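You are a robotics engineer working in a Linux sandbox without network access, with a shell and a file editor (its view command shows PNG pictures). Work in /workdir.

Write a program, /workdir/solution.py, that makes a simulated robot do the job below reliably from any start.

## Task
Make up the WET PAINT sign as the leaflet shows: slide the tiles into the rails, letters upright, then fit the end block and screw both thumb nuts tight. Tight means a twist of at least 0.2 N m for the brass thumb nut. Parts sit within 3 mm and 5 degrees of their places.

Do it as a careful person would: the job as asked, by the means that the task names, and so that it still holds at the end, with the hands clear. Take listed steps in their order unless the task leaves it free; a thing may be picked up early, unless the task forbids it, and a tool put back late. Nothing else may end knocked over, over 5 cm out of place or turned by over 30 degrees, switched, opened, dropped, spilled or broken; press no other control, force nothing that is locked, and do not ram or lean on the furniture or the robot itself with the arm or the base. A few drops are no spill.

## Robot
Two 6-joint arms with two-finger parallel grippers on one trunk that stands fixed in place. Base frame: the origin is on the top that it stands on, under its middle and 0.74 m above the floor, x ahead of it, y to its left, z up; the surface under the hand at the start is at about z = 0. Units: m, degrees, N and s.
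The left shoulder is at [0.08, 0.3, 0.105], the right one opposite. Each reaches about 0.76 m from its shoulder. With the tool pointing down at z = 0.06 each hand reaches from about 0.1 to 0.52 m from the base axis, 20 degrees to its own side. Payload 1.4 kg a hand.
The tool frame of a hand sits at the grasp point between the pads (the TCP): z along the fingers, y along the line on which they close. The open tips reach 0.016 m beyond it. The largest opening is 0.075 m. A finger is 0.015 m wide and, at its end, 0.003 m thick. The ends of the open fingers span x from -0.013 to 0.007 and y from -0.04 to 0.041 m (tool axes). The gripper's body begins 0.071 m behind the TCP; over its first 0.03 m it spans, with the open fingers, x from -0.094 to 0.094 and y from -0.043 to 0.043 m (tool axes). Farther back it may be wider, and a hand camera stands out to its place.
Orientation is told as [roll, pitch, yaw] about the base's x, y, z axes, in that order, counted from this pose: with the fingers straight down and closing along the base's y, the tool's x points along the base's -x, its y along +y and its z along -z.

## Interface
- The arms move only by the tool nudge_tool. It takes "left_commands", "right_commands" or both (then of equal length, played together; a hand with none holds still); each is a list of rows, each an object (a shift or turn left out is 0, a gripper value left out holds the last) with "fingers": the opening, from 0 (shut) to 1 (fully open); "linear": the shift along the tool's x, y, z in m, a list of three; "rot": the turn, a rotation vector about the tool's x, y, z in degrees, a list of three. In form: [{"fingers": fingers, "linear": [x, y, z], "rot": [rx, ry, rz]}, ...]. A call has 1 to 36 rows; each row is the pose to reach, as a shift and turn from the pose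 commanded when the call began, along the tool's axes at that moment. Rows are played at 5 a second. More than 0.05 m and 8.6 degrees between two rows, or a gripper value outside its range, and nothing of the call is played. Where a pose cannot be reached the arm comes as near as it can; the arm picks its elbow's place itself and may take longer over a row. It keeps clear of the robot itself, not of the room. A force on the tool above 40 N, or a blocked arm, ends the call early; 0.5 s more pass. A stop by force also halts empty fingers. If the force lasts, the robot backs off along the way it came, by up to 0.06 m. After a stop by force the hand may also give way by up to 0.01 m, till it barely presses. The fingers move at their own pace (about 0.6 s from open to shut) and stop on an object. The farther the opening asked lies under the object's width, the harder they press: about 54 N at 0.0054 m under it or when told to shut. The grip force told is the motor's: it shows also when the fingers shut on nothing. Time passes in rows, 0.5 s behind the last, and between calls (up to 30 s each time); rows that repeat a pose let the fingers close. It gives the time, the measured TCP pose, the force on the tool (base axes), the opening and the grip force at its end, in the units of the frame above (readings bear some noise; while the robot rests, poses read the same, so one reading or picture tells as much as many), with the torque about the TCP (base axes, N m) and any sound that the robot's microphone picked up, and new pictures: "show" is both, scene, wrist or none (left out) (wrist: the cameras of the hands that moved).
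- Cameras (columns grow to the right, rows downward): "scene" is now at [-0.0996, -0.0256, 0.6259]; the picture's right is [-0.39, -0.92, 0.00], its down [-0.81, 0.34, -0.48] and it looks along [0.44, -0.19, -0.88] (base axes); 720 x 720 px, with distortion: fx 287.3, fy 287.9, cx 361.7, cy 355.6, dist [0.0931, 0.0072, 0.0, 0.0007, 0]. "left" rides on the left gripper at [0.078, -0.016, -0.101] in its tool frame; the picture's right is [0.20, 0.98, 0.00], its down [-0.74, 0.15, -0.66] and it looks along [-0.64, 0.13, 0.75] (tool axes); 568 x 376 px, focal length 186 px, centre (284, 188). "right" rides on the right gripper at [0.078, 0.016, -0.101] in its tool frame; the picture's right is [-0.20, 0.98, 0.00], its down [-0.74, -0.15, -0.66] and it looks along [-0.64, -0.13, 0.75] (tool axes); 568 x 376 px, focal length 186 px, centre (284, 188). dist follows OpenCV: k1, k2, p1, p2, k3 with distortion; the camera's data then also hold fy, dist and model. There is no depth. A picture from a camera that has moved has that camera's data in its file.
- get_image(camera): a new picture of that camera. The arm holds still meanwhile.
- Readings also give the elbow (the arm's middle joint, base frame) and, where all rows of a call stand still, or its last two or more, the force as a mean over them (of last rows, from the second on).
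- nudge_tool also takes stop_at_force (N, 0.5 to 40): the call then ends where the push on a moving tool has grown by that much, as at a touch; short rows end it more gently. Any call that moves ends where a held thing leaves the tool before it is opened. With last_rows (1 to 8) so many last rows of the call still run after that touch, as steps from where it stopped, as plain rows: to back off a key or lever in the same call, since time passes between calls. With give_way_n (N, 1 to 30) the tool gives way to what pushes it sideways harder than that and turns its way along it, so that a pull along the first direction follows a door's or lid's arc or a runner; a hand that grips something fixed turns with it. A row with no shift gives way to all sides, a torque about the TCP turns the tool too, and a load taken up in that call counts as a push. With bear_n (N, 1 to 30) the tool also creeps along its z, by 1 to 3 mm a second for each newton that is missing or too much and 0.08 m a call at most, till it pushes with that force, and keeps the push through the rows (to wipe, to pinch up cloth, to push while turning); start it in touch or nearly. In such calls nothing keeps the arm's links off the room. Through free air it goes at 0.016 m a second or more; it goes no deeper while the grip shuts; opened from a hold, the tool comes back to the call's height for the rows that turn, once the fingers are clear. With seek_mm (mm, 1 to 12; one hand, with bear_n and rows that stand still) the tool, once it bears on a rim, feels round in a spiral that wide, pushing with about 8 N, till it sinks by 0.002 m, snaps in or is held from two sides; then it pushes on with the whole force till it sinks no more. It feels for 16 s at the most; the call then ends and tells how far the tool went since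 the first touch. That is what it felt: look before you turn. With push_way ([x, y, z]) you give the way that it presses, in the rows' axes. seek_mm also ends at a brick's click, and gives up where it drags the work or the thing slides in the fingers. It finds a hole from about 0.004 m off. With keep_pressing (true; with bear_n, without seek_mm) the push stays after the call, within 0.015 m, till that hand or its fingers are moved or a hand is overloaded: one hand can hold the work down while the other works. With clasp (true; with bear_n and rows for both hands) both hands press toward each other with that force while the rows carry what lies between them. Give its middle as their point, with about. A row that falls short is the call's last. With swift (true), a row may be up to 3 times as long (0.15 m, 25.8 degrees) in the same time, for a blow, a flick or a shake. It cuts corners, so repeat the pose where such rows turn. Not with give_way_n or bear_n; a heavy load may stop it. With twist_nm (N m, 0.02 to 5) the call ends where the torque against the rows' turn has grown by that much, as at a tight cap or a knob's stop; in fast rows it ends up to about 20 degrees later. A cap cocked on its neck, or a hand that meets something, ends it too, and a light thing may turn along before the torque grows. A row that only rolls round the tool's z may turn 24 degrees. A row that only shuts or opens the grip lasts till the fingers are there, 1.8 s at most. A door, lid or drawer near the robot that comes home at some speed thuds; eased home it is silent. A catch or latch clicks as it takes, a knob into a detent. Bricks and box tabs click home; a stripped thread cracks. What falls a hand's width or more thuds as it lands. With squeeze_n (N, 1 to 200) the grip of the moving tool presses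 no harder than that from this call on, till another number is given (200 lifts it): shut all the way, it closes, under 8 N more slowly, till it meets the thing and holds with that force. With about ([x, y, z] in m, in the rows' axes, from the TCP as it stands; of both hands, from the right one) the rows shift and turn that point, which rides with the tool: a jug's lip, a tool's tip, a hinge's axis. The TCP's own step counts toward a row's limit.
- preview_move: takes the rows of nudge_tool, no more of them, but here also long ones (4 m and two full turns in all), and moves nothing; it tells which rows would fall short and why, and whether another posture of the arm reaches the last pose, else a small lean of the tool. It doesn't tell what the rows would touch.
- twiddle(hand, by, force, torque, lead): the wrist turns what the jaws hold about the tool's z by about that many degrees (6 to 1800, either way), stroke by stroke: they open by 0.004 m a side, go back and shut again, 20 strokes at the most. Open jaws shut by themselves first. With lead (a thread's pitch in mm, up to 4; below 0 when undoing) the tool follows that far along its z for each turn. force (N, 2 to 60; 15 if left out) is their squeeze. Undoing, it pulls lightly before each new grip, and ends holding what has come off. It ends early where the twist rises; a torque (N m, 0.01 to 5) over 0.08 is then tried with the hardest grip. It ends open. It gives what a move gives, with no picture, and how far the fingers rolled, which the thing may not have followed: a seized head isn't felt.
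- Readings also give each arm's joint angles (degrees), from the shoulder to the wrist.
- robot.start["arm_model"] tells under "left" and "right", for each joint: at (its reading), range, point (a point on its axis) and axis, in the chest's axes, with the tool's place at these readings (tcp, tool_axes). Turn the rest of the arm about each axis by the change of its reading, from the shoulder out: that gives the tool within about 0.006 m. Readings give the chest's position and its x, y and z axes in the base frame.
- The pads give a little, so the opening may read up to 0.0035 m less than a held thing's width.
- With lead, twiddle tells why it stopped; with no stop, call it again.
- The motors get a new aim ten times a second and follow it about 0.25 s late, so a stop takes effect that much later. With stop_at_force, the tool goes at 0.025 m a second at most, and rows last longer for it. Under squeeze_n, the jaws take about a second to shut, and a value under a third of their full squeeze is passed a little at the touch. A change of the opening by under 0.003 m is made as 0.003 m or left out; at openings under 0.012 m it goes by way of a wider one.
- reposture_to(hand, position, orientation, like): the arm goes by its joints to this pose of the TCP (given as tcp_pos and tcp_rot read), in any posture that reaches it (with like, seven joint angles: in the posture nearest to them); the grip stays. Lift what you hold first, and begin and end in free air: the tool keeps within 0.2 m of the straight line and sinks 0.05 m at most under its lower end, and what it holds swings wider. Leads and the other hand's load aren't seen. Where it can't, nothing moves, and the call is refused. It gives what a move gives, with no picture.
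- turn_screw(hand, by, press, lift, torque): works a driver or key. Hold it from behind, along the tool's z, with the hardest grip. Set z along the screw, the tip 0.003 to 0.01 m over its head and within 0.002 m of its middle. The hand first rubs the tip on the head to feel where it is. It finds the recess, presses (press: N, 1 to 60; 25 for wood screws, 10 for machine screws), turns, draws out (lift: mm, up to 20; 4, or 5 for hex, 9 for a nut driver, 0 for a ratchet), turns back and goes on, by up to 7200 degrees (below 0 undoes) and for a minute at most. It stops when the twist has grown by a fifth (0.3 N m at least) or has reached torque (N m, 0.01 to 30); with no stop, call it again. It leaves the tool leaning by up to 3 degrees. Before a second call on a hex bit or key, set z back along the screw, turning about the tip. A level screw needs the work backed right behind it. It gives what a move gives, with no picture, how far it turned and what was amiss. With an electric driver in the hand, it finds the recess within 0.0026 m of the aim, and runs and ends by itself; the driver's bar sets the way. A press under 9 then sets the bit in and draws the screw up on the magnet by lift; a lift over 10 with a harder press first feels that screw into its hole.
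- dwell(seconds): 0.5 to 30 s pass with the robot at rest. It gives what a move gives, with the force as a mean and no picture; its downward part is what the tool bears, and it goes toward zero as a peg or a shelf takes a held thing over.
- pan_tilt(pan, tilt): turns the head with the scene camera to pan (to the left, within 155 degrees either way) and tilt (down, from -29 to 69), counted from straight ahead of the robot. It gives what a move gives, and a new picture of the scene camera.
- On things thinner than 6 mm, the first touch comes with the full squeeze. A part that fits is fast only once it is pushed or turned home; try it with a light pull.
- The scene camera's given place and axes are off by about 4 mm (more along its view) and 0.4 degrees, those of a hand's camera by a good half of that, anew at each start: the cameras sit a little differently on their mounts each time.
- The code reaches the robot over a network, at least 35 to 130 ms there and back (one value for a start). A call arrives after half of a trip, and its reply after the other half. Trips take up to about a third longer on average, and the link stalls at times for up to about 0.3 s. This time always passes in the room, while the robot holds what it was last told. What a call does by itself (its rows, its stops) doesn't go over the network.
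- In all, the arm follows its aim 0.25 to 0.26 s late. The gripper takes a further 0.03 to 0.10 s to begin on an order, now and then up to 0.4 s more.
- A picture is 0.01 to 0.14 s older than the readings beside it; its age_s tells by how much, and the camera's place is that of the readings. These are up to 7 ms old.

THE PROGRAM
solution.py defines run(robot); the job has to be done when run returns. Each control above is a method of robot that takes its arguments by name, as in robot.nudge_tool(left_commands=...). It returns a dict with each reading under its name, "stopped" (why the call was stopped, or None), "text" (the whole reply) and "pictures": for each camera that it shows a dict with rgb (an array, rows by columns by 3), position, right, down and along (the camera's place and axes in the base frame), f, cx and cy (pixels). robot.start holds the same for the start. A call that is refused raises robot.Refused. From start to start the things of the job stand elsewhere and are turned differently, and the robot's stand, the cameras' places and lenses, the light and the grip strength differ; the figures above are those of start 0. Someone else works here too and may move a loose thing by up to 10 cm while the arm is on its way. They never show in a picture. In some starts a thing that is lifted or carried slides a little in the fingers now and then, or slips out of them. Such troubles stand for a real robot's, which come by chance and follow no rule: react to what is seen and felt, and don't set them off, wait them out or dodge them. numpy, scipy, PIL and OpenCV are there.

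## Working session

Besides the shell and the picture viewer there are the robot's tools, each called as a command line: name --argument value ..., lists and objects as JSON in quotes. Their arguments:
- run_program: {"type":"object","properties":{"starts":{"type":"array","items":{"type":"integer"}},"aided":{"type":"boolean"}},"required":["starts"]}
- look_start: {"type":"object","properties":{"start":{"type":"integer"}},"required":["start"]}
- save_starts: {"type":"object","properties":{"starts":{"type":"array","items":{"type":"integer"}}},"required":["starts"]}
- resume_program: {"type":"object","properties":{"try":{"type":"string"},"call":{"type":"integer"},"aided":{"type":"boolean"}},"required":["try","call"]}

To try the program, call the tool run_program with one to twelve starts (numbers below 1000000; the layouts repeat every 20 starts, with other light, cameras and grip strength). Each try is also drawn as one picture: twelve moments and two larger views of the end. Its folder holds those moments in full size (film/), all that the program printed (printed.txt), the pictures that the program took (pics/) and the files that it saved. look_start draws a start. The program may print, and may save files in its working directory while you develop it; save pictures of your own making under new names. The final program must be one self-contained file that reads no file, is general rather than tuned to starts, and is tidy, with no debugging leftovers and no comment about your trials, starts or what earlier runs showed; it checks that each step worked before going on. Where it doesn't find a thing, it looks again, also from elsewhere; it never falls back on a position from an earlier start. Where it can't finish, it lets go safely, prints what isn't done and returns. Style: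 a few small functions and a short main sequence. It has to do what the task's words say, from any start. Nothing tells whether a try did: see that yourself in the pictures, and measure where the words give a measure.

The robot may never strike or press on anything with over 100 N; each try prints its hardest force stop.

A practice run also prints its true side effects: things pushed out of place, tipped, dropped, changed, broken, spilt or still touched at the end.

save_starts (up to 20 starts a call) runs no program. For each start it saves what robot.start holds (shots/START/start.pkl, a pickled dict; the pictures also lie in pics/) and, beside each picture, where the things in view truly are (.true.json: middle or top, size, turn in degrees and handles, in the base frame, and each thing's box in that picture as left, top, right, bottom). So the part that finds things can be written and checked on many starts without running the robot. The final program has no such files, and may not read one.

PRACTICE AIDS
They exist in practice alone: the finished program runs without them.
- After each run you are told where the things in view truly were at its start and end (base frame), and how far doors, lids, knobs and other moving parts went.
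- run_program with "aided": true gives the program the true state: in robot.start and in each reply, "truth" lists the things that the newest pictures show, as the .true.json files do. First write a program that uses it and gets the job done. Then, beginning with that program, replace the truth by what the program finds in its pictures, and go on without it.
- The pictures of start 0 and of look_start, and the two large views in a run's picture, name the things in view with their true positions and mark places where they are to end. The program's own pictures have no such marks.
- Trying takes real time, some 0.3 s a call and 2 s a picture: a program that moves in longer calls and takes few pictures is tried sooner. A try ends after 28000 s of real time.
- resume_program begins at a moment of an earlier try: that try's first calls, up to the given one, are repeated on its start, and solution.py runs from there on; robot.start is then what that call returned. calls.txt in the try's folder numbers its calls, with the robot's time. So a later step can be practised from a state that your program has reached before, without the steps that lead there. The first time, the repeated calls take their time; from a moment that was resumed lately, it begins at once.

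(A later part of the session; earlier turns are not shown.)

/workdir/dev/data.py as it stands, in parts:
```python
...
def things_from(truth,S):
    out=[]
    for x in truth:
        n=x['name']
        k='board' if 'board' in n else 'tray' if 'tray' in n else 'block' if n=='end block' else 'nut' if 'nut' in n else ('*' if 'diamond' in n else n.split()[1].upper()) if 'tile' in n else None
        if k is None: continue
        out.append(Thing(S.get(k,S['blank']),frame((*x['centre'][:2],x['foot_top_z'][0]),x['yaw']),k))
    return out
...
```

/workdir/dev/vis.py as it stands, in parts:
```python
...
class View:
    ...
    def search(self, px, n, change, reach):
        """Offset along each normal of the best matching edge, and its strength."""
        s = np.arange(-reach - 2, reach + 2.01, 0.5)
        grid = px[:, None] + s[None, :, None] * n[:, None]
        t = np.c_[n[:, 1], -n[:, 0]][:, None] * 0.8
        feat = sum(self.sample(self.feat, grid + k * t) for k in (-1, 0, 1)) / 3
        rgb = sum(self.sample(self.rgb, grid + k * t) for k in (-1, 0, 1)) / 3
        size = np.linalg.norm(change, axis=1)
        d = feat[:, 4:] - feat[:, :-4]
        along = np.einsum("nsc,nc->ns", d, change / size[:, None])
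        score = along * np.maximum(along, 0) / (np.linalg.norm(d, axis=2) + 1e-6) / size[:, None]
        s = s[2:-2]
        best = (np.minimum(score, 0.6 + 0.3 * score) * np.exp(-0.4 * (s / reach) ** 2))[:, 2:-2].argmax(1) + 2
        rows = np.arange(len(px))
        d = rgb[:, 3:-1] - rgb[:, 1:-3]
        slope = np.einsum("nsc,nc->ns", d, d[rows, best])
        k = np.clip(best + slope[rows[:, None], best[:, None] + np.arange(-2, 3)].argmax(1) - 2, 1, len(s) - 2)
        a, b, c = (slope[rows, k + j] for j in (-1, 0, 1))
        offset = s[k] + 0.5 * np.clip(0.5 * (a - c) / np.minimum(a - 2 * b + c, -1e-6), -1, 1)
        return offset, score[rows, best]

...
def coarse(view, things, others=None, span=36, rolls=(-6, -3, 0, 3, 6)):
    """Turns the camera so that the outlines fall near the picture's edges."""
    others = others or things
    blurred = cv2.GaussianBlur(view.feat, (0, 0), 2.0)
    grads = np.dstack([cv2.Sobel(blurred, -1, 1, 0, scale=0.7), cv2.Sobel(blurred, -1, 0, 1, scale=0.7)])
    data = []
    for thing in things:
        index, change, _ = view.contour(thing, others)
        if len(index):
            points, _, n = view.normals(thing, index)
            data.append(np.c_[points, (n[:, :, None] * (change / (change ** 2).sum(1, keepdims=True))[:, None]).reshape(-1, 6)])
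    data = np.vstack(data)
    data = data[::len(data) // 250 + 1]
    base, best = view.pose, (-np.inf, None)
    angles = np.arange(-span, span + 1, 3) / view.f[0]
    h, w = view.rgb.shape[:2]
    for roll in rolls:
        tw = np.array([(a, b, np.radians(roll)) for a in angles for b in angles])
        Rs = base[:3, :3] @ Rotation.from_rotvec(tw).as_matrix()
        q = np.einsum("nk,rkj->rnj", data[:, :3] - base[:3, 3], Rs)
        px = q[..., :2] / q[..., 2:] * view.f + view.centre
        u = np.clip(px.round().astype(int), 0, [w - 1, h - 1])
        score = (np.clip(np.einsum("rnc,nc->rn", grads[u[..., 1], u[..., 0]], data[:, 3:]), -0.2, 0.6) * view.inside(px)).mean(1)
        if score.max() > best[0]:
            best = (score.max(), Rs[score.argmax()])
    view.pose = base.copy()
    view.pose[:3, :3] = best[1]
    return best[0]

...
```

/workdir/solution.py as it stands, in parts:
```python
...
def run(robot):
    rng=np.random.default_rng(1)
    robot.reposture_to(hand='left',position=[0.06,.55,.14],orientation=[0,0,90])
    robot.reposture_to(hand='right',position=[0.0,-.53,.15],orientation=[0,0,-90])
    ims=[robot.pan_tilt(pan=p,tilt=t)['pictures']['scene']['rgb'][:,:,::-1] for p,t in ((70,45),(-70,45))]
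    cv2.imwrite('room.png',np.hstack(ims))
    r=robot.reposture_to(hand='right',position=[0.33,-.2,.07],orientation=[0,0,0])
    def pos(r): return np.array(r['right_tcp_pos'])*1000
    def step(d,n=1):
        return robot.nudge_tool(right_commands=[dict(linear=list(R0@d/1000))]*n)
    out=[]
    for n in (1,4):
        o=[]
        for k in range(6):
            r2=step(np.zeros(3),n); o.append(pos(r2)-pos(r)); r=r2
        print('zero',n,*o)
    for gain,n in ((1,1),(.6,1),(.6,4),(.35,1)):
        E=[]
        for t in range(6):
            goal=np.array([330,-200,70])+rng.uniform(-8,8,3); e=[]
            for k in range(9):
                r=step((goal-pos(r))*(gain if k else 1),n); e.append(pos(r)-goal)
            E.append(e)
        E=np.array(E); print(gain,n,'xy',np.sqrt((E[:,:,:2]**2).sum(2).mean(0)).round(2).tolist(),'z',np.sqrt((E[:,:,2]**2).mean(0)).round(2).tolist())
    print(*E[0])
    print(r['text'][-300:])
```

View /workdir/runs/006_start4/room.png

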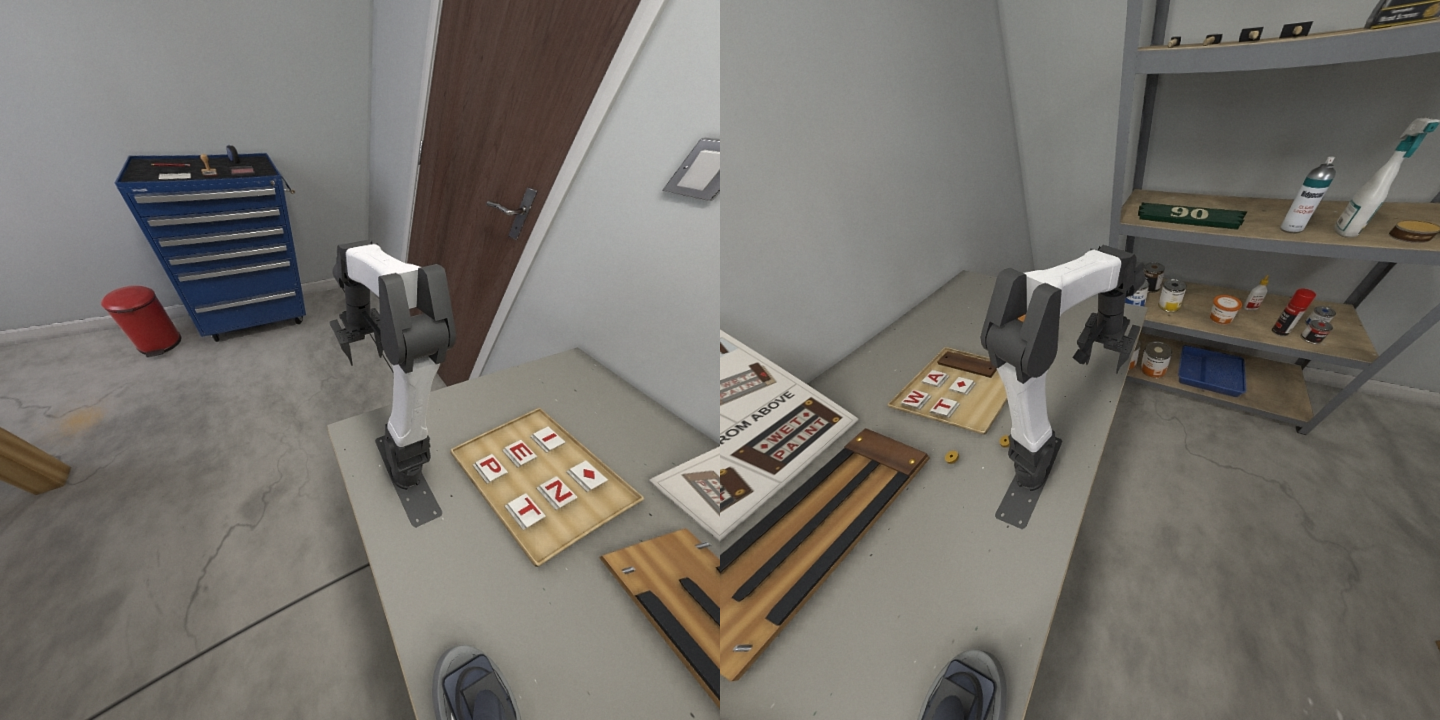

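```bash
cd /workdir; mkdir -p src; cat > src/a_geometry.py <<'E'
"""Makes up the WET PAINT sign: tiles into the rails, the end block onto its studs, the thumb nuts tight.

All poses are 4 x 4 matrices in the base frame. The parts are found with the scene camera and then
measured with the hand cameras, by laying their outlines on the edges of the picture. The same
measurements tell how far each hand truly is from where its motors say.
"""
import itertools

import cv2
import numpy as np
from scipy.spatial import ConvexHull
from scipy.spatial.transform import Rotation

MM = 0.001
inv = np.linalg.inv
norm = np.linalg.norm


class Trouble(Exception):
    """A step that did not work."""


# ---------------------------------------------------------------- poses

def frame(pos=(0, 0, 0), yaw=0.0, pitch=0.0, roll=0.0):
    T = np.eye(4)
    T[:3, :3] = Rotation.from_euler("xyz", [roll, pitch, yaw], degrees=True).as_matrix()
    T[:3, 3] = pos
    return T


def apply(T, points):
    return np.asarray(points) @ T[:3, :3].T + T[:3, 3]


def yaw_of(T):
    return np.degrees(np.arctan2(T[1, 0], T[0, 0]))


def tilt_of(T):
    return np.degrees(np.arccos(min(1.0, T[2, 2])))


def wrap(degrees, period=360):
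    return (degrees + period / 2) % period - period / 2


def nudged(T, twist):
    """T shifted by twist[:3] and turned about its own origin by twist[3:], along the base axes."""
    out = T.copy()
    out[:3, :3] = Rotation.from_rotvec(twist[3:]).as_matrix() @ T[:3, :3]
    out[:3, 3] += twist[:3]
    return out


def twist_between(A, B):
    return np.r_[B[:3, 3] - A[:3, 3], Rotation.from_matrix(B[:3, :3] @ A[:3, :3].T).as_rotvec()]


def raised(T, height):
    return frame((0, 0, height)) @ T


def spread(shift, height, tilt, yaw):
    """Standard deviations of a twist, from millimetres and degrees."""
    return np.r_[np.array([shift, shift, height]) * MM, np.radians([tilt, tilt, yaw])]


E
cat > src/b_parts.py <<'E'
# ---------------------------------------------------------------- the parts (outlines in mm)

TABLE, WOOD, RAIL, BROWN, FACE, FLANK, RED, TRAY, BRASS, STEEL, HOLE, HAND = range(12)
COLOURS = np.array([(165, 165, 160), (195, 145, 85), (50, 52, 56), (80, 50, 35), (235, 235, 232), (165, 165, 160),
                    (185, 35, 40), (220, 190, 125), (200, 150, 40), (170, 170, 175), (30, 22, 16), (45, 45, 45)], float)
DECK, RAIL_TOP, STUD_TOP, BLOCK_HEIGHT, TRAY_FLOOR = 13.0, 20.2, 38.0, 12.0, 4.0
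STOP_X, RAIL_END, STUD_X, STUD_Y, ROW_Y, TILE_WIDTH = -111.6, 111.5, 137.3, 74.25, 36.1, 44.1
ROWS = (("*WET*", ROW_Y), ("PAINT", -ROW_Y))


def box(x0, x1, y0, y1):
    return [(x0, y0), (x1, y0), (x1, y1), (x0, y1)]


def disc(x, y, radius, corners=12):
    angles = np.arange(corners) * 2 * np.pi / corners
    return np.c_[x + radius * np.cos(angles), y + radius * np.sin(angles)]


def stroke(bottom_left, bottom_right, top_left, top_right):
    return [(bottom_left, -18.3), (bottom_right, -18.3), (top_right, 18.3), (top_left, 18.3)]


def stem(left, right):
    return stroke(left, right, left, right)


def with_mirror(*outlines):
    return list(outlines) + [[(-x, y) for x, y in outline] for outline in outlines]


GLYPHS = {
    "*": [[(0, 13.5), (-10.6, 0), (0, -13.5), (10.6, 0)]],
    "W": with_mirror(stroke(7.2, 11.5, 13.4, 18.7), stroke(5.2, 10, -1.2, 2.8)),
    "E": [stem(-15, -7.5), box(-15, 13.8, 12.8, 18.3), box(-15, 12.2, -2.8, 2.8), box(-15, 14.9, -18.3, -12.8)],
    "T": [stem(-3.6, 3.6), box(-15.3, 15.3, 12.8, 18.3)],
    "P": [stem(-15.1, -7.8), [(-8, 18.3), (5, 18.3), (10.5, 16.2), (14, 12.5), (4, 12.8), (-8, 12.8)],
          [(4, 12.8), (14, 12.5), (15.2, 6.5), (7.9, 8.5)], [(7.9, 4.5), (7.9, 8.5), (15.2, 6.5), (13.6, 0), (4, 0.5)],
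          [(-8, -5.3), (4, -5.3), (10, -3.5), (13.6, 0), (4, 0.5), (-8, 0.5)]],
    "A": with_mirror(stroke(9.2, 15.2, -1.2, 3.6)) + [box(-8, 8, -8.5, -3.4)],
    "I": [stem(-3.6, 3.6)],
    "N": with_mirror(stem(8.9, 15.4)) + [stroke(7.5, 15.4, -15.4, -7.5)],
}


def hull_planes(points):
    planes = ConvexHull(points).equations
    return planes[np.unique(planes.round(5), axis=0, return_index=True)[1]]


class Shape:
    """Convex prisms (outline, bottom, top, material of the top, of the sides) and points along their edges."""

    def __init__(self, prisms, step=3.0):
        self.prisms, self.solids, points, tangents = prisms, [], [], []
        for outline, z0, z1, top, side in prisms:
            low, high = (np.c_[outline, np.full(len(outline), z)] * MM for z in (z0, z1))
            self.solids.append((hull_planes(np.vstack([low, high])), top, side))
            edges = list(zip(high, np.roll(high, 1, 0)))
            edges += list(zip(low, np.roll(low, 1, 0))) if z1 - z0 > 0.5 else []
            edges += list(zip(low, high)) if z1 - z0 > 3 else []
            for a, b in edges:
                count = max(1, int(norm(b - a) / MM / step))
                points += [a + (b - a) * (k + 0.5) / count for k in range(count)]
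                tangents += [(b - a) / norm(b - a)] * count
        self.points, self.tangents = np.array(points), np.array(tangents)
        self.size = np.r_[2 * abs(self.points[:, :2]).max(0), self.points[:, 2].max()]


def board_shape():
    prisms = [(box(-161, 161, -88.2, 88.2), 0, DECK, WOOD, WOOD), (box(-161, STOP_X, -88.2, 88.2), DECK, 24.2, BROWN, BROWN)]
    x0, x1, x2, lead = STOP_X, RAIL_END - 9.2, RAIL_END, 3.2
    for mid, out, z0, z1 in ((6.4, 65.5, DECK, 17.5), (10.5, 61.8, 17.5, RAIL_TOP)):
        rails = [[(x0, -mid), (x1, -mid), (x2, lead - mid), (x2, mid - lead), (x1, mid), (x0, mid)]]
        rails += [[(x0, s * out), (x1, s * out), (x2, s * (out + lead)), (x2, s * 88.3), (x0, s * 88.3)] for s in (-1, 1)]
        prisms += [(rail, z0, z1, RAIL, RAIL) for rail in rails]
    return Shape(prisms + [(disc(STUD_X, s * STUD_Y, 2.8), DECK, STUD_TOP, STEEL, STEEL) for s in (-1, 1)], 4)


def tile_shape(glyph):
    return Shape([(box(-22.1, 22.1, -29.1, 29.1), 0, 3.4, FLANK, FLANK), (box(-22.1, 22.1, -24.1, 24.1), 3.4, 10.6, FACE, FLANK)]
                 + [(outline, 10.6, 12.9, RED, RED) for outline in glyph], 2.5)


SHAPES = {letter: tile_shape(glyph) for letter, glyph in GLYPHS.items()}
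SHAPES["board"] = board_shape()
SHAPES["block"] = Shape([(box(-24.2, 24.2, -88, 88), 0, BLOCK_HEIGHT, BROWN, BROWN)]
                        + [(disc(0, s * STUD_Y, 3.5), BLOCK_HEIGHT, BLOCK_HEIGHT + 0.05, HOLE, HOLE) for s in (-1, 1)])
SHAPES["nut"] = Shape([(disc(0, 0, 6.5), 0, 3.8, BRASS, BRASS), (disc(0, 0, 13.15, 32), 3.8, 13.8, BRASS, BRASS),
                       (disc(0, 0, 2.9), 13.8, 13.85, HOLE, HOLE)])
SHAPES["tray"] = Shape([(box(-115, 115, -140, 140), 0, TRAY_FLOOR, TRAY, TRAY)], 20)


class Thing:
    def __init__(self, kind, pose):
        self.kind, self.shape, self.pose = kind, SHAPES[kind], pose
        self.doubt = spread(5, 0.1, 0.05, 2)
        self.fitted = False


E
cat > src/c_vision.py <<'E'
# ---------------------------------------------------------------- measuring in a picture

def features(rgb):
    """Brightness and two colour ratios, so that steps between materials hardly depend on the light."""
    g = np.log(np.asarray(rgb, np.float32) + 25)
    return np.stack([0.5 * g.mean(-1), g[..., 0] - g[..., 1], g[..., 1] - g[..., 2]], -1)


def sample(image, px):
    px = px.astype(np.float32)
    return cv2.remap(image, px[..., 0], px[..., 1], cv2.INTER_LINEAR, borderMode=cv2.BORDER_REPLICATE)


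class View:
    """One picture with its camera; solids are the parts of the hand in front of it, in the camera's frame."""

    def __init__(self, picture):
        self.rgb = picture["rgb"].astype(np.float32)
        self.feat = features(cv2.GaussianBlur(self.rgb, (0, 0), 0.6))
        self.pose = frame(picture["position"])
        self.pose[:3, :3] = Rotation.from_matrix(np.array([picture[k] for k in ("right", "down", "along")]).T).as_matrix()
        self.focal = np.array([picture["f"], picture.get("fy", picture["f"])])
        self.centre = np.array([picture["cx"], picture["cy"]]) - 0.5
        self.dist = picture.get("dist", np.zeros(5))
        self.solids = []

    def project(self, points):
        q = apply(inv(self.pose), points)
        xy = q[..., :2] / np.maximum(q[..., 2:], 1e-3)
        x, y, r2 = xy[..., 0], xy[..., 1], np.minimum((xy ** 2).sum(-1), 9)
        k1, k2, p1, p2, k3 = self.dist
        skew = np.stack([2 * p1 * x * y + p2 * (r2 + 2 * x * x), p1 * (r2 + 2 * y * y) + 2 * p2 * x * y], -1)
        return (xy * (1 + r2 * (k1 + r2 * (k2 + r2 * k3)))[..., None] + skew) * self.focal + self.centre

    def inside(self, px, margin=3):
        return ((px > margin) & (px < np.array(self.rgb.shape[1::-1]) - 1 - margin)).all(-1)

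    def cast(self, targets, things):
        """Material met by the ray to each target, and at which share of the way."""
        depth, stuff = np.full(len(targets), np.inf), np.full(len(targets), TABLE)
        for T, solids in [(t.pose, t.shape.solids) for t in things] + [(self.pose, self.solids)]:
            origin, rays = apply(inv(T), self.pose[:3, 3]), (targets - self.pose[:3, 3]) @ T[:3, :3]
            for planes, top, side in solids:
                slope = rays @ planes[:, :3].T
                t = -(planes[:, :3] @ origin + planes[:, 3]) / np.where(slope == 0, 1e-12, slope)
                enter = np.where(slope < 0, t, -np.inf)
                near = enter.max(1)
                hit = (near < np.where(slope >= 0, t, np.inf).min(1)) & (near > 0) & (near < depth)
                depth[hit] = near[hit]
                stuff[hit] = np.where(planes[enter[hit].argmax(1), 2] > 0.9, top, side)
        return stuff, depth

    def contour(self, thing, scenery):
        """The thing's edge points that show here: their indices, normals and the colour step across them."""
        points = apply(thing.pose, thing.shape.points)
        index = np.flatnonzero(self.inside(self.project(points)))
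        points, tangents = points[index], thing.shape.tangents[index] @ thing.pose[:3, :3].T
        rays = points - self.pose[:3, 3]
        across = np.cross(rays, tangents)
        sine = norm(across, axis=1) / norm(rays, axis=1)
        across /= np.maximum(sine, 1e-6)[:, None] * self.focal[0]
        stuff, depth = (a.reshape(4, -1) for a in
                        self.cast(np.vstack([points + k * across for k in (-1.2, -0.05, 0.05, 1.2)]), scenery))
        step = features(COLOURS[stuff[3]]) - features(COLOURS[stuff[0]])
        good = (stuff[0] == stuff[1]) & (stuff[2] == stuff[3]) & (stuff != HAND).all(0) & (sine > 0.25)
        good &= (abs(depth[1:3].min(0) - 1) * norm(rays, axis=1) < 2 * MM) & (norm(step, axis=1) > 0.1)
        along = self.project(points[good] + 1e-5 * tangents[good]) - self.project(points[good])
        return index[good], np.c_[-along[:, 1], along[:, 0]] / norm(along, axis=1, keepdims=True), step[good]

    def edges(self, thing, scenery, reach):
        """For each contour point the best matching edge within reach pixels: index, pixel, normal, strength."""
        index, normals, step = self.contour(thing, scenery)
        if len(index) == 0:
            return index, normals, normals, np.zeros(0)
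        px, rows = self.project(apply(thing.pose, thing.shape.points[index])), np.arange(len(index))
        s = np.arange(-reach - 2, reach + 2.01, 0.5)
        grid, aside = px[:, None] + s[None, :, None] * normals[:, None], 0.8 * normals[:, None, ::-1] * [1, -1]
        feat, rgb = (sum(sample(image, grid + k * aside) for k in (-1, 0, 1)) / 3 for image in (self.feat, self.rgb))
        s, change, size = s[2:-2], feat[:, 4:] - feat[:, :-4], norm(step, axis=1, keepdims=True)
        match = np.einsum("nsc,nc->ns", change, step / size)
        score = match * np.maximum(match, 0) / (norm(change, axis=2) + 1e-6) / size
        best = (np.minimum(score, 0.6 + 0.3 * score) * np.exp(-0.4 * (s / reach) ** 2))[:, 2:-2].argmax(1) + 2
        change = rgb[:, 3:-1] - rgb[:, 1:-3]
        slope = np.einsum("nsc,nc->ns", change, change[rows, best])
        peak = np.clip(best + slope[rows[:, None], best[:, None] + np.arange(-2, 3)].argmax(1) - 2, 1, len(s) - 2)
        a, b, c = (slope[rows, peak + k] for k in (-1, 0, 1))
        offset = s[peak] + 0.5 * np.clip(0.5 * (a - c) / np.minimum(a - 2 * b + c, -1e-6), -1, 1)
        return index, px + offset[:, None] * normals, normals, score[rows, best]

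    def support(self, thing, scenery):
        """How many of the thing's edge points show here, and the share of them that lie on an edge."""
        index, target, normals, strength = self.edges(thing, scenery, 2)
        miss = ((target - self.project(apply(thing.pose, thing.shape.points[index]))) * normals).sum(1)
        return len(index), np.sum((abs(miss) < 1) & (strength > 0.15)) / max(len(index), 1)


def fit(view, view_doubt, things, scenery, reaches=(8, 5, 3, 2, 2)):
    """Moves the camera and the things, each within its doubt, till the outlines lie on the edges.

    Returns the covariance of all their twists, the camera's first.
    """
    movers = [view] + things
    before = [m.pose for m in movers]
    prior = np.concatenate([view_doubt] + [t.doubt for t in things]) ** -2.0
    for reach in reaches:
        found = [view.edges(thing, scenery, reach) for thing in things]
        for scale in (reach / 2, reach / 4, max(reach / 6, 0.4)):
            H, g = np.diag(prior), prior * np.concatenate([twist_between(m.pose, T) for m, T in zip(movers, before)])
            for k, (thing, (index, target, normals, strength)) in enumerate(zip(things, found), 1):
                points = apply(thing.pose, thing.shape.points[index])
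                px = view.project(points)
                miss = ((target - px) * normals).sum(1)
                slope = np.stack([((view.project(points + 1e-6 * e) - px) * normals).sum(1) for e in np.eye(3)], 1) / 1e-6
                J = np.zeros((len(miss), len(prior)))
                J[:, :6] = -np.c_[slope, np.cross(points - view.pose[:3, 3], slope)]
                J[:, 6 * k:6 * k + 6] = np.c_[slope, np.cross(points - thing.pose[:3, 3], slope)]
                weight = (np.clip(strength / 0.3, 0, 1) / (1 + (miss / scale) ** 2) / max(scale, 0.7)) ** 2
                H, g = H + J.T @ (J * weight[:, None]), g + J.T @ (weight * miss)
            for mover, twist in zip(movers, np.linalg.solve(H, g).reshape(-1, 6)):
                mover.pose = nudged(mover.pose, twist)
    return inv(H)


def line_up(view, things, scenery, span):
    """Turns the camera by up to span degrees, so that the outlines fall near their edges."""
    soft = cv2.GaussianBlur(view.feat, (0, 0), 2.0)
    slopes = np.dstack([cv2.Sobel(soft, -1, 1, 0, scale=0.7), cv2.Sobel(soft, -1, 0, 1, scale=0.7)])
    marks = [np.zeros((0, 9))]
    for thing in things:
        index, normals, step = view.contour(thing, scenery)
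        wanted = normals[:, :, None] * (step / (step ** 2).sum(1, keepdims=True))[:, None]
        marks.append(np.c_[apply(thing.pose, thing.shape.points[index]), wanted.reshape(-1, 6)])
    marks = np.vstack(marks)
    marks = marks[::len(marks) // 200 + 1]
    pans, rolls = np.arange(-span, span + 0.1, 0.8), np.arange(-(span // 4), span // 4 + 1) * 2.5
    turns = view.pose[:3, :3] @ Rotation.from_rotvec(list(itertools.product(pans, pans, rolls)), degrees=True).as_matrix()
    q = (marks[:, :3] - view.pose[:3, 3]) @ turns
    px = q[..., :2] / q[..., 2:] * view.focal + view.centre
    at = np.clip(px.round().astype(int), 0, np.array(view.rgb.shape[1::-1]) - 1)
    match = np.clip(np.einsum("rnc,nc->rn", slopes[at[..., 1], at[..., 0]], marks[:, 3:]), -0.2, 0.6)
    if len(marks):
        view.pose = view.pose.copy()
        view.pose[:3, :3] = turns[(match * view.inside(px)).sum(1).argmax()]


E
cat > src/e_arm.py <<'E'
# ---------------------------------------------------------------- the arms

DOWN = np.diag([-1.0, 1, -1, 1])
JOINTS = [0, 1, 3, 4, 5, 6]
FULL_OPENING, FINGER_TIP = 75 * MM, 16 * MM


def hand_solids(tool_in_camera, opening):
    parts = [[(x, y, z) for x in (-40, 22) for y in (-48, 48) for z in (-69, -170)]]
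    for side in (-1, 1):
        rings = (((-8, 8), (-1.5, 4), 18), ((-24, 20), (-1.5, 24), -70))
        parts.append([(x, side * (opening / 2 / MM + y), z) for xs, ys, z in rings for x in xs for y in ys])
    return [(hull_planes(apply(tool_in_camera, np.array(part) * MM)), HAND, HAND) for part in parts]


class Arm:
    """One arm, moved in true poses: what its camera measures corrects what its motors read."""

    def __init__(self, robot, hand):
        self.robot, self.hand = robot, hand
        model, chest = robot.start["arm_model"][hand], np.array(robot.start["chest position"])
        self.zero, self.limits = np.radians(model["at"])[JOINTS], np.radians(model["range"])[JOINTS]
        self.points, self.axes = np.array(model["point"])[JOINTS] + chest, np.array(model["axis"])[JOINTS]
        self.axes /= norm(self.axes, axis=1, keepdims=True)
        self.tool = frame(np.array(model["tcp"]) + chest)
        self.tool[:3, :3] = Rotation.from_matrix(np.array(model["tool_axes"]).T).as_matrix()
        self.base = self.points[0, :2]
        self.offsets, self.offset_cov = np.zeros(6), np.diag(np.radians([1.2, 2, 2, 2.5, 2, 2.5]) ** 2)
        self.rest, self.rest_at = np.zeros(6), np.zeros(3)
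        self.held, self.grip = None, None
        self.aim = None
        self.take(robot.start)

    def take(self, reply):
        """Notes a reply's readings."""
        roll, pitch, yaw = reply[self.hand + "_tcp_rot"]
        self.reply, self.read = reply, frame(reply[self.hand + "_tcp_pos"], yaw, pitch, roll) @ DOWN
        self.opening = reply[self.hand + "_grip_width"]
        self.joints = self.inverse(self.read, np.radians(reply[self.hand + "_joint angles"])[JOINTS])[0]
        if self.aim is None or reply["stopped"] or norm(self.aim[:3, 3] - self.read[:3, 3]) > 12 * MM:
            self.aim = self.read
        self.carry()

    def carry(self):
        if self.held:
            self.held.pose = self.pose @ inv(self.grip)

    def forward(self, joints):
        """Tool pose and Jacobian at these joint angles."""
        T, points, axes = np.eye(4), np.zeros((6, 3)), np.zeros((6, 3))
        for k, R in enumerate(Rotation.from_rotvec(self.axes * (joints - self.zero)[:, None]).as_matrix()):
            points[k], axes[k] = apply(T, self.points[k]), T[:3, :3] @ self.axes[k]
            T[:3, 3], T[:3, :3] = points[k] - T[:3, :3] @ R @ self.points[k], T[:3, :3] @ R
        T = T @ self.tool
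        return T, np.vstack([np.cross(axes, T[:3, 3] - points).T, axes.T])

    def inverse(self, T, joints):
        """Joint angles near the given ones for a tool pose, and whether they reach it."""
        for _ in range(25):
            there, J = self.forward(joints)
            miss = twist_between(there, T)
            if abs(miss).max() < 1e-6:
                return joints, True
            step = np.linalg.solve(J.T @ J + 1e-6 * np.eye(6), J.T @ miss)
            joints = joints + step * min(1, 0.5 / abs(step).max())
        return joints, False

    def rest_near(self, T):
        """The part of the last measured error that the joint offsets leave, fading with distance."""
        return self.rest * np.exp(-(norm(T[:3, 3] - self.rest_at) / 0.25) ** 2)

    @property
    def pose(self):
        T = self.forward(self.joints + self.offsets)[0]
        return nudged(T, self.rest_near(T))

    def learn(self, pose, cov):
        """Takes a measured true pose of the tool, with the covariance of its twist."""
        T, J = self.forward(self.joints + self.offsets)
        gain = self.offset_cov @ J.T @ inv(J @ self.offset_cov @ J.T + cov + np.diag(spread(4, 2, 0.4, 0.8) ** 2))
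        self.offsets = self.offsets + gain @ twist_between(T, pose)
        self.offset_cov = (np.eye(6) - gain @ J) @ self.offset_cov + np.eye(6) * np.radians(0.05) ** 2
        T = self.forward(self.joints + self.offsets)[0]
        self.rest, self.rest_at = twist_between(T, pose), T[:3, 3]
        self.carry()

    def doubt(self):
        J = self.forward(self.joints)[1]
        return np.sqrt(np.diag(J @ self.offset_cov @ J.T) + spread(3, 2, 0.5, 1) ** 2)

    def solve(self, T, margin=1.0):
        """Joint angles, as read, that truly bring the tool to T; None where it is out of reach."""
        x, y = T[:2, 3] - self.base
        swing = np.degrees(np.arctan2(y, x))
        signs = np.sign([self.axes[0, 2], self.axes[5, 2]])
        guess = np.radians([swing * signs[0], 15, 100, 65, 90, wrap(yaw_of(T @ DOWN) - swing) * signs[1]])
        joints, reached = self.inverse(nudged(T, -self.rest_near(T)), guess)
        joints = joints - self.offsets
        room = min((joints - self.limits[:, 0]).min(), (self.limits[:, 1] - joints).min(), joints[2] - np.radians(20))
        return joints if reached and room > np.radians(margin) else None

    def leaned(self, T):
        """T, or T leaned outward about the finger tips as far as its reach asks."""
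        x, y = (T[:2, 3] - self.base) / norm(T[:2, 3] - self.base)
        for lean in range(0, 50, 3):
            turned = nudged(T, np.r_[0, 0, 0, np.radians(lean) * np.array([y, -x, 0])])
            turned[:3, 3] += FINGER_TIP * (T[:3, 2] - turned[:3, 2])
            if self.solve(turned, 2.5) is not None:
                return turned
        raise Trouble(f"the {self.hand} hand cannot reach {T[:3, 3].round(2)}")

    def row(self, aim):
        step = twist_between(np.eye(4), inv(self.aim) @ aim)
        return {"linear": step[:3].tolist(), "rot": np.degrees(step[3:]).tolist()}

    def play(self, aims, opening=None, **options):
        """Commands a list of poses, as read; raises Trouble if a held thing is lost on the way."""
        for first in range(0, len(aims), 34):
            part = aims[first:first + 34]
            rows = [self.row(aim) for aim in part]
            if opening is not None:
                rows = [dict(row, fingers=float(np.clip(opening / FULL_OPENING, 0, 1))) for row in rows]
            reply = self.robot.nudge_tool(**{self.hand + "_commands": rows}, **options)
            self.aim = None if "out of reach" in reply["text"] else part[-1]
            self.take(reply)
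            if reply["stopped"]:
                return reply["stopped"]
        return None

    def line(self, goal, step=20 * MM, **options):
        """Moves the tool straight to a true pose."""
        start = self.pose
        twist = twist_between(start, goal)
        count = int(max(norm(twist[:3]) / step, np.degrees(norm(twist[3:])) / 6)) + 1
        path = [self.solve(nudged(start, twist * k / count), 0) for k in range(1, count + 1)]
        if path[-1] is None:
            raise Trouble(f"the {self.hand} hand cannot reach {goal[:3, 3].round(2)}")
        return self.play(self.paced([q for q in path if q is not None]), **options)

    def paced(self, path):
        """Poses, as read, along a path of joint angles, close enough to each other to be rows."""
        aims, last = [], self.inverse(self.aim, self.joints)[0]
        for joints in path:
            twist = twist_between(self.forward(last)[0], self.forward(joints)[0])
            count = int(max(norm(twist[:3]) / 0.035, np.degrees(norm(twist[3:])) / 7, np.degrees(abs(joints - last).max()) / 9)) + 1
            aims += [self.forward(last + (joints - last) * k / count)[0] for k in range(1, count + 1)]
            last = joints
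        return aims

    def settle(self, goal, within, tries=8):
        """Creeps to a true pose against the joints' friction; returns the twist that is left."""
        for attempt in range(tries + 1):
            miss = twist_between(self.pose, goal)
            if attempt == tries or (abs(miss) <= within).all():
                return miss
            joints = self.solve(goal, -1)
            if joints is None:
                return miss
            fix = twist_between(self.read, self.forward(joints)[0])
            self.play([nudged(self.aim, np.clip(fix, -spread(8, 8, 3, 3), spread(8, 8, 3, 3)))])

    def fingers(self, opening, **options):
        return self.play([self.aim], opening, **options)

    def travel(self, goal, height, **options):
        """Swings round the arm's base to a true pose, with the tool at least at this height on the way."""
        def polar(T):
            x, y = T[:2, 3] - self.base
            swing = np.degrees(np.arctan2(y, x))
            return np.array([swing, np.hypot(x, y), max(T[2, 3], height), wrap(yaw_of(T @ DOWN) - swing)])

        def lean(T):
            return Rotation.from_matrix((frame(yaw=-yaw_of(T @ DOWN)) @ T @ DOWN)[:3, :3]).as_rotvec()

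        start = self.pose
        a, b = polar(start), polar(goal)
        count = int(max(abs(b - a) / [4, 0.03, 0.03, 12])) + 1
        path = []
        for share in np.linspace(0, 1, count + 1):
            swing, radius, z, roll = a + (b - a) * share
            turn = nudged(np.eye(4), np.r_[0, 0, 0, lean(start) * (1 - share) + lean(goal) * share])
            T = frame((*self.base, z), swing) @ frame((radius, 0, 0), roll) @ turn @ DOWN
            path.append(self.solve(self.leaned(T), 0))
        last = self.solve(goal, 0)
        if last is None:
            raise Trouble(f"the {self.hand} hand cannot reach {goal[:3, 3].round(2)}")
        return self.play(self.paced(path + [last]), **options)

    def view(self):
        """A new picture from the hand's camera, placed where the camera is believed to be."""
        view = View(self.robot.get_image(camera=self.hand)["pictures"][self.hand])
        view.mount = inv(self.read) @ view.pose
        view.pose = self.pose @ view.mount
        view.solids = hand_solids(inv(view.mount), self.opening)
        return view


E
cat > src/x_exp.py <<'E'
import pickle
np.set_printoptions(precision=1,suppress=True,linewidth=200)
N=[0]
def fmt(t): return np.r_[t[:3]*1000,np.degrees(t[3:])]
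def overlay(view,things,scenery,sc=2):
    im=cv2.resize(view.rgb[:,:,::-1].astype(np.uint8),None,fx=sc,fy=sc,interpolation=cv2.INTER_CUBIC)
    for t in things:
        idx,tg,n,st=view.edges(t,scenery,2); px=view.project(apply(t.pose,t.shape.points[idx])); off=((tg-px)*n).sum(1)
        for p,o,s in zip(px,off,st):
            x,y=((p+.5)*sc-.5).round().astype(int); im[y,x]=(0,255,0) if abs(o)<1 and s>.15 else (255,0,255)
    return im
def look(arm,things,tag=''):
    v=arm.view(); d=arm.doubt()
    near=[t for t in things if norm(t.pose[:2,3]-v.pose[:2,3])<.3+t.shape.size.max()/2]
    free=[t for t in near if t.kind!='tray' and t is not arm.held]
    if arm.held:
        arm.held.doubt=spread(2,2,2,2); fit(v,spread(1e-3,1e-3,1e-4,1e-4),[arm.held],near,(5,3,2,2))
        old=arm.grip; arm.grip=inv(arm.held.pose)@arm.pose
        print('  held',fmt(twist_between(inv(old),inv(arm.grip))),np.round(v.support(arm.held,near),2).tolist())
        v.solids=v.solids+[(np.c_[p[:,:3]@(inv(v.pose)@arm.held.pose)[:3,:3].T,p[:,3]-1e-3+p[:,:3]@(inv(arm.held.pose)@v.pose)[:3,3]],HAND,HAND) for p,_,_ in arm.held.shape.solids[:2]]
        near=[t for t in near if t is not arm.held]
    p0=arm.pose
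    if np.degrees(d[3:]).max()>1.5: line_up(v,free,near,10)
    cov=fit(v,d*[2,2,2,1,1,1],free,near)
    arm.learn(v.pose@inv(v.mount),cov[:6,:6])
    N[0]+=1
    print(N[0],tag,'corr',fmt(twist_between(p0,arm.pose)),' '.join('%s:%d/%.2f'%(t.kind,*v.support(t,near)) for t in free if v.support(t,near)[0]>20))
    v.solids=v.solids[:3]
    cv2.imwrite('o%02d.jpg'%N[0],overlay(v,free+([arm.held] if arm.held else []),near+([arm.held] if arm.held else [])))
    for t in free: t.doubt=spread(1.5,.1,.05,1)
def grasp(flip,lean=0,clear=3.5*MM):
    return frame((0,0,clear),90+180*flip,-lean)@frame((0,0,FINGER_TIP))@DOWN
def pick(arm,things,t,G,clear):
    w=t.shape.size[0]
    arm.travel(arm.leaned(raised(t.pose@G,.035)),.07,opening=w+.02); look(arm,things,'hover')
    arm.line(raised(t.pose@G,.016)); look(arm,things,'hover2')
    arm.line(t.pose@G); arm.settle(t.pose@G,spread(1,.7,.7,.7)); look(arm,things,'at')
    print('miss',fmt(arm.settle(t.pose@G,spread(.7,.7,.7,.7))))
    arm.fingers(0); print('grip',arm.opening,arm.reply[arm.hand+'_grip_force'],fmt(twist_between(arm.pose,t.pose@G)))
    arm.held,arm.grip=t,inv(t.pose)@arm.pose
    print(arm.line(raised(arm.pose,.02))); look(arm,things,'lifted')
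def run(robot):
    things=[]
    for x in robot.start['truth']:
        n=x['name']
        k='board' if 'board' in n else 'tray' if 'tray' in n else 'block' if n=='end block' else 'nut' if 'nut' in n else ('*' if 'diamond' in n else n.split()[1].upper()) if 'tile' in n else None
        if k: things.append(Thing(k,frame((*x['centre'][:2],x['foot_top_z'][0]),x['yaw'])))
    board=things[0]
    arm=Arm(robot,'right')
    def get(k): return [t for t in things if t.kind==k and t.pose[1,3]<0 and not t.fitted][0]
    def tr(name): print('   truth',[(x['centre'],x['yaw'],x['tilt'],x['foot_top_z']) for x in robot.get_image(camera='right')['truth'] if name in x['name']])
    for k in '*T':
        t=get(k); G=grasp(0); pick(arm,things,t,G,0)
        def at(x,z=0): return board.pose@frame(np.array([x,ROW_Y,DECK+z])*MM)
        arm.travel(raised(at(137)@arm.grip,.025),.07); look(arm,things,'apron')
        arm.line(at(137,3)@arm.grip); look(arm,things,'low')
        print('miss',fmt(arm.settle(at(137,1)@arm.grip,spread(.6,.6,.6,.6))))
        print('force',arm.reply['right_contact_force'])
        G=arm.grip; arm.held=None; arm.fingers(.0475); t.pose=at(137); t.doubt=spread(2,.5,.05,2)
        print(arm.opening); look(arm,things,'released'); print(fmt(twist_between(at(137),t.pose)))
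        print(arm.line(at(76)@G,step=.006),arm.reply['right_contact_force'],fmt(twist_between(arm.pose,at(76)@G)))
        for u in things:
            if u.fitted: u.pose=at(76-52); u.doubt=spread(4,.5,.05,2)
        t.pose=at(78); t.doubt=spread(3,.5,.05,2); t.fitted=True
        arm.line(at(77.5)@G); arm.line(at(77.5,30)@G); look(arm,things,'slid')
        print([fmt(twist_between(np.eye(4),inv(board.pose)@u.pose)) for u in things if u.fitted]); tr('tile' if 0 else 'letter t'); tr('board')
    t=get('block'); G=grasp(0); pick(arm,things,t,G,0)
    def at(z): return board.pose@frame(np.array([STUD_X,0,z])*MM)
    arm.travel(at(50)@arm.grip,.075); look(arm,things,'over studs')
    arm.line(at(41)@arm.grip)
    for k in range(2):
        look(arm,things,'studs'); print('miss',fmt(arm.settle(at(40)@arm.grip,spread(.3,1,.7,.2),14)))
    for z in (36,33,28,22,14):
        print(z,arm.line(at(z)@arm.grip,step=.003),arm.reply['right_contact_force'],fmt(twist_between(at(z)@arm.grip,arm.pose)))
        if z==33: look(arm,things,'on studs')
    look(arm,things,'down'); print(fmt(twist_between(at(DECK),t.pose)))
    G=arm.grip; arm.held=None; arm.fingers(.056); t.pose=at(DECK); t.doubt=spread(1,3,.5,1)
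    arm.line(raised(arm.pose,.04)); look(arm,things,'block'); print(fmt(twist_between(at(DECK),t.pose))); tr('end block'); tr('board')
    t=[u for u in things if u.kind=='nut'][0]; t.pose=frame(t.pose[:3,3],-90); t.doubt=spread(3,.1,.05,.01)
    G=grasp(0,0,4*MM); pick(arm,things,t,G,0)
    def at(z): return frame(apply(board.pose,np.array([STUD_X,STUD_Y,z])*MM),-90)
    arm.travel(at(50)@arm.grip,.075); look(arm,things,'over stud')
    arm.line(at(41)@arm.grip)
    for k in range(2):
        look(arm,things,'stud'); print('miss',fmt(arm.settle(at(40)@arm.grip,spread(.3,1,.7,2),14)))
    for z in (37,35,33):
        print(z,arm.line(at(z)@arm.grip,step=.003),arm.reply['right_contact_force'],fmt(twist_between(at(z)@arm.grip,arm.pose)))
    look(arm,things,'on stud'); tr('nut')
    arm.held=None
    for k in range(4):
        r=robot.twiddle(hand='right',by=720,force=15,torque=.3,lead=1.0); arm.aim=None; arm.take(r)
        print(r['stopped'],r['time'],[l for l in r['text'].split('\n') if not l.startswith(('left_','right_','chest','head','time'))],fmt(twist_between(at(33)@arm.grip,arm.pose))); tr('nut'); tr('board')
E
cat > build.sh <<'E'
#!/bin/bash
cd /workdir/src; cat "$@" > ../solution.py
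E
chmod +x build.sh; ./build.sh a_geometry.py b_parts.py c_vision.py e_arm.py x_exp.py
cd dev; python3 - <<'E'
import sys; sys.path.insert(0,'..')
from solution import *
import pickle
s=pickle.load(open('../shots/0/start.pkl','rb'))
class R: start=s
for h,tips in (('left',[(230,151),(333,169)]),('right',[(236,166),(338,148)])):
    a=Arm(R,h); v=View(s['pictures'][h]); M=inv(a.read)@v.pose
    for u in tips:
        d=M[:3,:3]@np.r_[(u-v.centre)/v.focal,1]; print(h,(M[:3,3]+d*(.016-M[2,3])/d[2])*1000)
    print(np.degrees(a.joints),np.degrees(a.solve(a.read)), np.degrees(a.solve(frame((.3,0,.05),30)@DOWN)))
E
```

```text
left [  2.3 -40.2  16. ]
left [ 2.4 37.  16. ]
[ 0.3 25.6 76.  79.2 89.7  0.4] [ 0.3 25.6 76.  79.2 89.7  0.4] [45.  28.4 86.1 65.5 90.  75. ]
right [  7.7 -35.4  16. ]
right [ 7.5 39.2 16. ]
[-64.5   0.2 105.9  74.   90.6 -64.2] [-64.5   0.2 105.9  74.   90.6 -64.2] [49.2 36.  74.2 69.8 90.  19.2]
```

run_program --starts '[13]' --aided true

```text
start 13: the program ran to its end; ended at 223 s after 187 calls; force stops 1, the hardest at 44 N; side effects: none; picture: runs/007_start13/film.png
truly, at the start (base frame, m): railed sign board middle [0.352, -0.094, 0.019], turned -88.0 degrees; diamond tile middle [0.452, 0.188, 0.011], turned -92.0 degrees; letter w tile middle [0.449, -0.359, 0.011], turned -98.0 degrees; letter e tile middle [0.369, 0.281, 0.011], turned -92.0 degrees; letter t tile middle [0.28, 0.194, 0.011], turned -92.0 degrees; diamond tile middle [0.353, -0.421, 0.011], turned -98.0 degrees; letter p tile middle [0.283, 0.284, 0.011], turned -92.0 degrees; letter a tile middle [0.439, -0.433, 0.011], turned -98.0 degrees; letter i tile middle [0.455, 0.278, 0.011], turned -92.0 degrees; letter n tile middle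 [0.366, 0.191, 0.011], turned -92.0 degrees; letter t tile middle [0.364, -0.347, 0.011], turned -98.0 degrees; end block middle [0.372, -0.502, 0.01], turned -98.0 degrees; brass thumb nut middle [0.191, -0.237, 0.007], turned 44.0 degrees; brass thumb nut middle [0.264, -0.411, 0.011], turned 82.0 degrees; tile tray middle [0.368, 0.236, 0.007], turned -92.0 degrees; end block tray middle [0.353, -0.424, 0.007], turned -98.0 degrees
truly, at the end (base frame, m): railed sign board middle [0.351, -0.056, 0.019], turned -84.0 degrees; diamond tile middle [0.452, 0.188, 0.011], turned -92.0 degrees; letter w tile middle [0.471, -0.273, 0.011], turned -95.0 degrees; letter e tile middle [0.369, 0.281, 0.011], turned -92.0 degrees; letter t tile middle [0.28, 0.194, 0.011], turned -92.0 degrees; diamond tile middle [0.394, -0.124, 0.021], turned -85.0 degrees; letter p tile middle [0.283, 0.284, 0.011], turned -92.0 degrees; letter a tile middle [0.473, -0.335, 0.011], turned -87.0 degrees; letter i tile middle [0.455, 0.278, 0.011], turned -92.0 degrees; letter n tile middle [0.366, 0.191, 0.011], turned -92.0 degrees; letter t tile middle [0.395, -0.19, 0.021], turned -62.0 degrees; end block middle [0.42, -0.417, 0.01], turned -86.0 degrees; brass thumb nut middle [0.417, -0.225, 0.017], turned -11.0 degrees; brass thumb nut middle [0.295, -0.351, 0.011], turned 93.0 degrees; tile tray middle [0.368, 0.236, 0.007], turned -92.0 degrees; end block tray middle [0.385, -0.348, 0.007], turned -87.0 degrees
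 -0.1 -0.2  0.3]
grip 0.0253 53.9 [ 0.2 -0.5  0.1 -0.3 -0.   0.2]
None
  held [-0.1  0.2  0.1  0.  -0.  -0. ] [29.0, 0.59]
30 lifted corr [-1.7 -6.9  1.4 -0.1 -0.  -0.1] board:314/0.82 nut:50/0.00
  held [ 0.2  0.  -0.2 -0.  -0.1 -0. ] [29.0, 0.55]
31 over stud corr [-2.   2.1  1.9 -0.2 -0.   0.1] board:91/0.01 W:193/0.06 *:86/0.05 A:168/0.05 T:106/0.05 block:45/0.09
  held [ 0.3  0.5 -0.3  0.  -0.2 -0. ] [30.0, 0.57]
32 stud corr [-3.1  1.9  2.1  0.   0.2  0.9] board:87/0.15 W:191/0.07 *:99/0.23 A:168/0.05 T:106/0.07 block:40/0.05
miss [ 0.6  0.9  0.9 -0.  -0.2  0.3]
  held [ 0.4 -0.1  0.   0.1 -0.   0. ] [29.0, 0.55]
33 stud corr [-2.8  0.5 -2.  -0.3 -0.1 -0.6] board:70/0.50 W:192/0.09 *:100/0.28 A:166/0.04 T:91/0.09 block:37/0.00
miss [ 3.4 -0.3  2.4 -0.  -0.8 -0.1]
37 None [-1.9, -1.4, -1.0] [ 2.4  0.4 -1.1  0.2 -0.1  0. ]
35 None [0.0, 0.0, 0.8] [ 3.2  0.1 -0.8  0.2 -0.2  0. ]
33 None [1.6, 0.2, 0.9] [ 2.6 -0.  -2.5  0.4 -0.2 -0.1]
  held [-0.2  0.  -0.2  0.   0.1  0. ] [30.0, 0.6]
34 on stud corr [ 0.5  2.7 -4.3 -1.4 -0.1 -0.6] board:70/0.46 W:188/0.07 *:64/0.91 A:163/0.06 T:82/0.07 block:38/0.00
   truth [([0.453, -0.218, 0.025], 43.0, 1, [0.018, 0.033])]
the grip shut on nothing 216.6 ['stops so far: 1, the hardest at 44 N', 'fingers rolled: 91.0', 'strokes: 3', 'stopped: the grip shut on nothing'] [   2.     0.9   -5.    -1.     0.7 -116.2]
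   truth [([0.417, -0.225, 0.017], -11.0, 37, [0.002, 0.033])]
   truth [([0.351, -0.056, 0.019], -84.0, 0, [0.0, 0.038])]
the jaws are shut, and hold nothing 218.8 ['stops so far: 1, the hardest at 44 N', 'fingers rolled: 0.0', 'strokes: 0', 'stopped: the jaws are shut, and hold nothing'] [   2.1    0.9   -5.    -1.     0.7 -116.2]
   truth [([0.417, -0.225, 0.017], -11.0, 37, [0.002, 0.033])]
   truth [([0.351, -0.056, 0.019], -84.0, 0, [0.0, 0.038])]
the jaws are shut, and hold nothing 220.9 ['stops so far: 1, the hardest at 44 N', 'fingers rolled: 0.0', 'strokes: 0', 'stopped: the jaws are shut, and hold nothing'] [   2.1    0.9   -5.    -1.     0.7 -116.2]
   truth [([0.417, -0.225, 0.017], -11.0, 37, [0.002, 0.033])]
   truth [([0.351, -0.056, 0.019], -84.0, 0, [0.0, 0.038])]
the jaws are shut, and hold nothing 223.0 ['stops so far: 1, the hardest at 44 N', 'fingers rolled: 0.0', 'strokes: 0', 'stopped: the jaws are shut, and hold nothing'] [   2.2    0.9   -4.9   -1.     0.7 -116.2]
   truth [([0.417, -0.225, 0.017], -11.0, 37, [0.002, 0.033])]
   truth [([0.351, -0.056, 0.019], -84.0, 0, [0.0, 0.038])]
```

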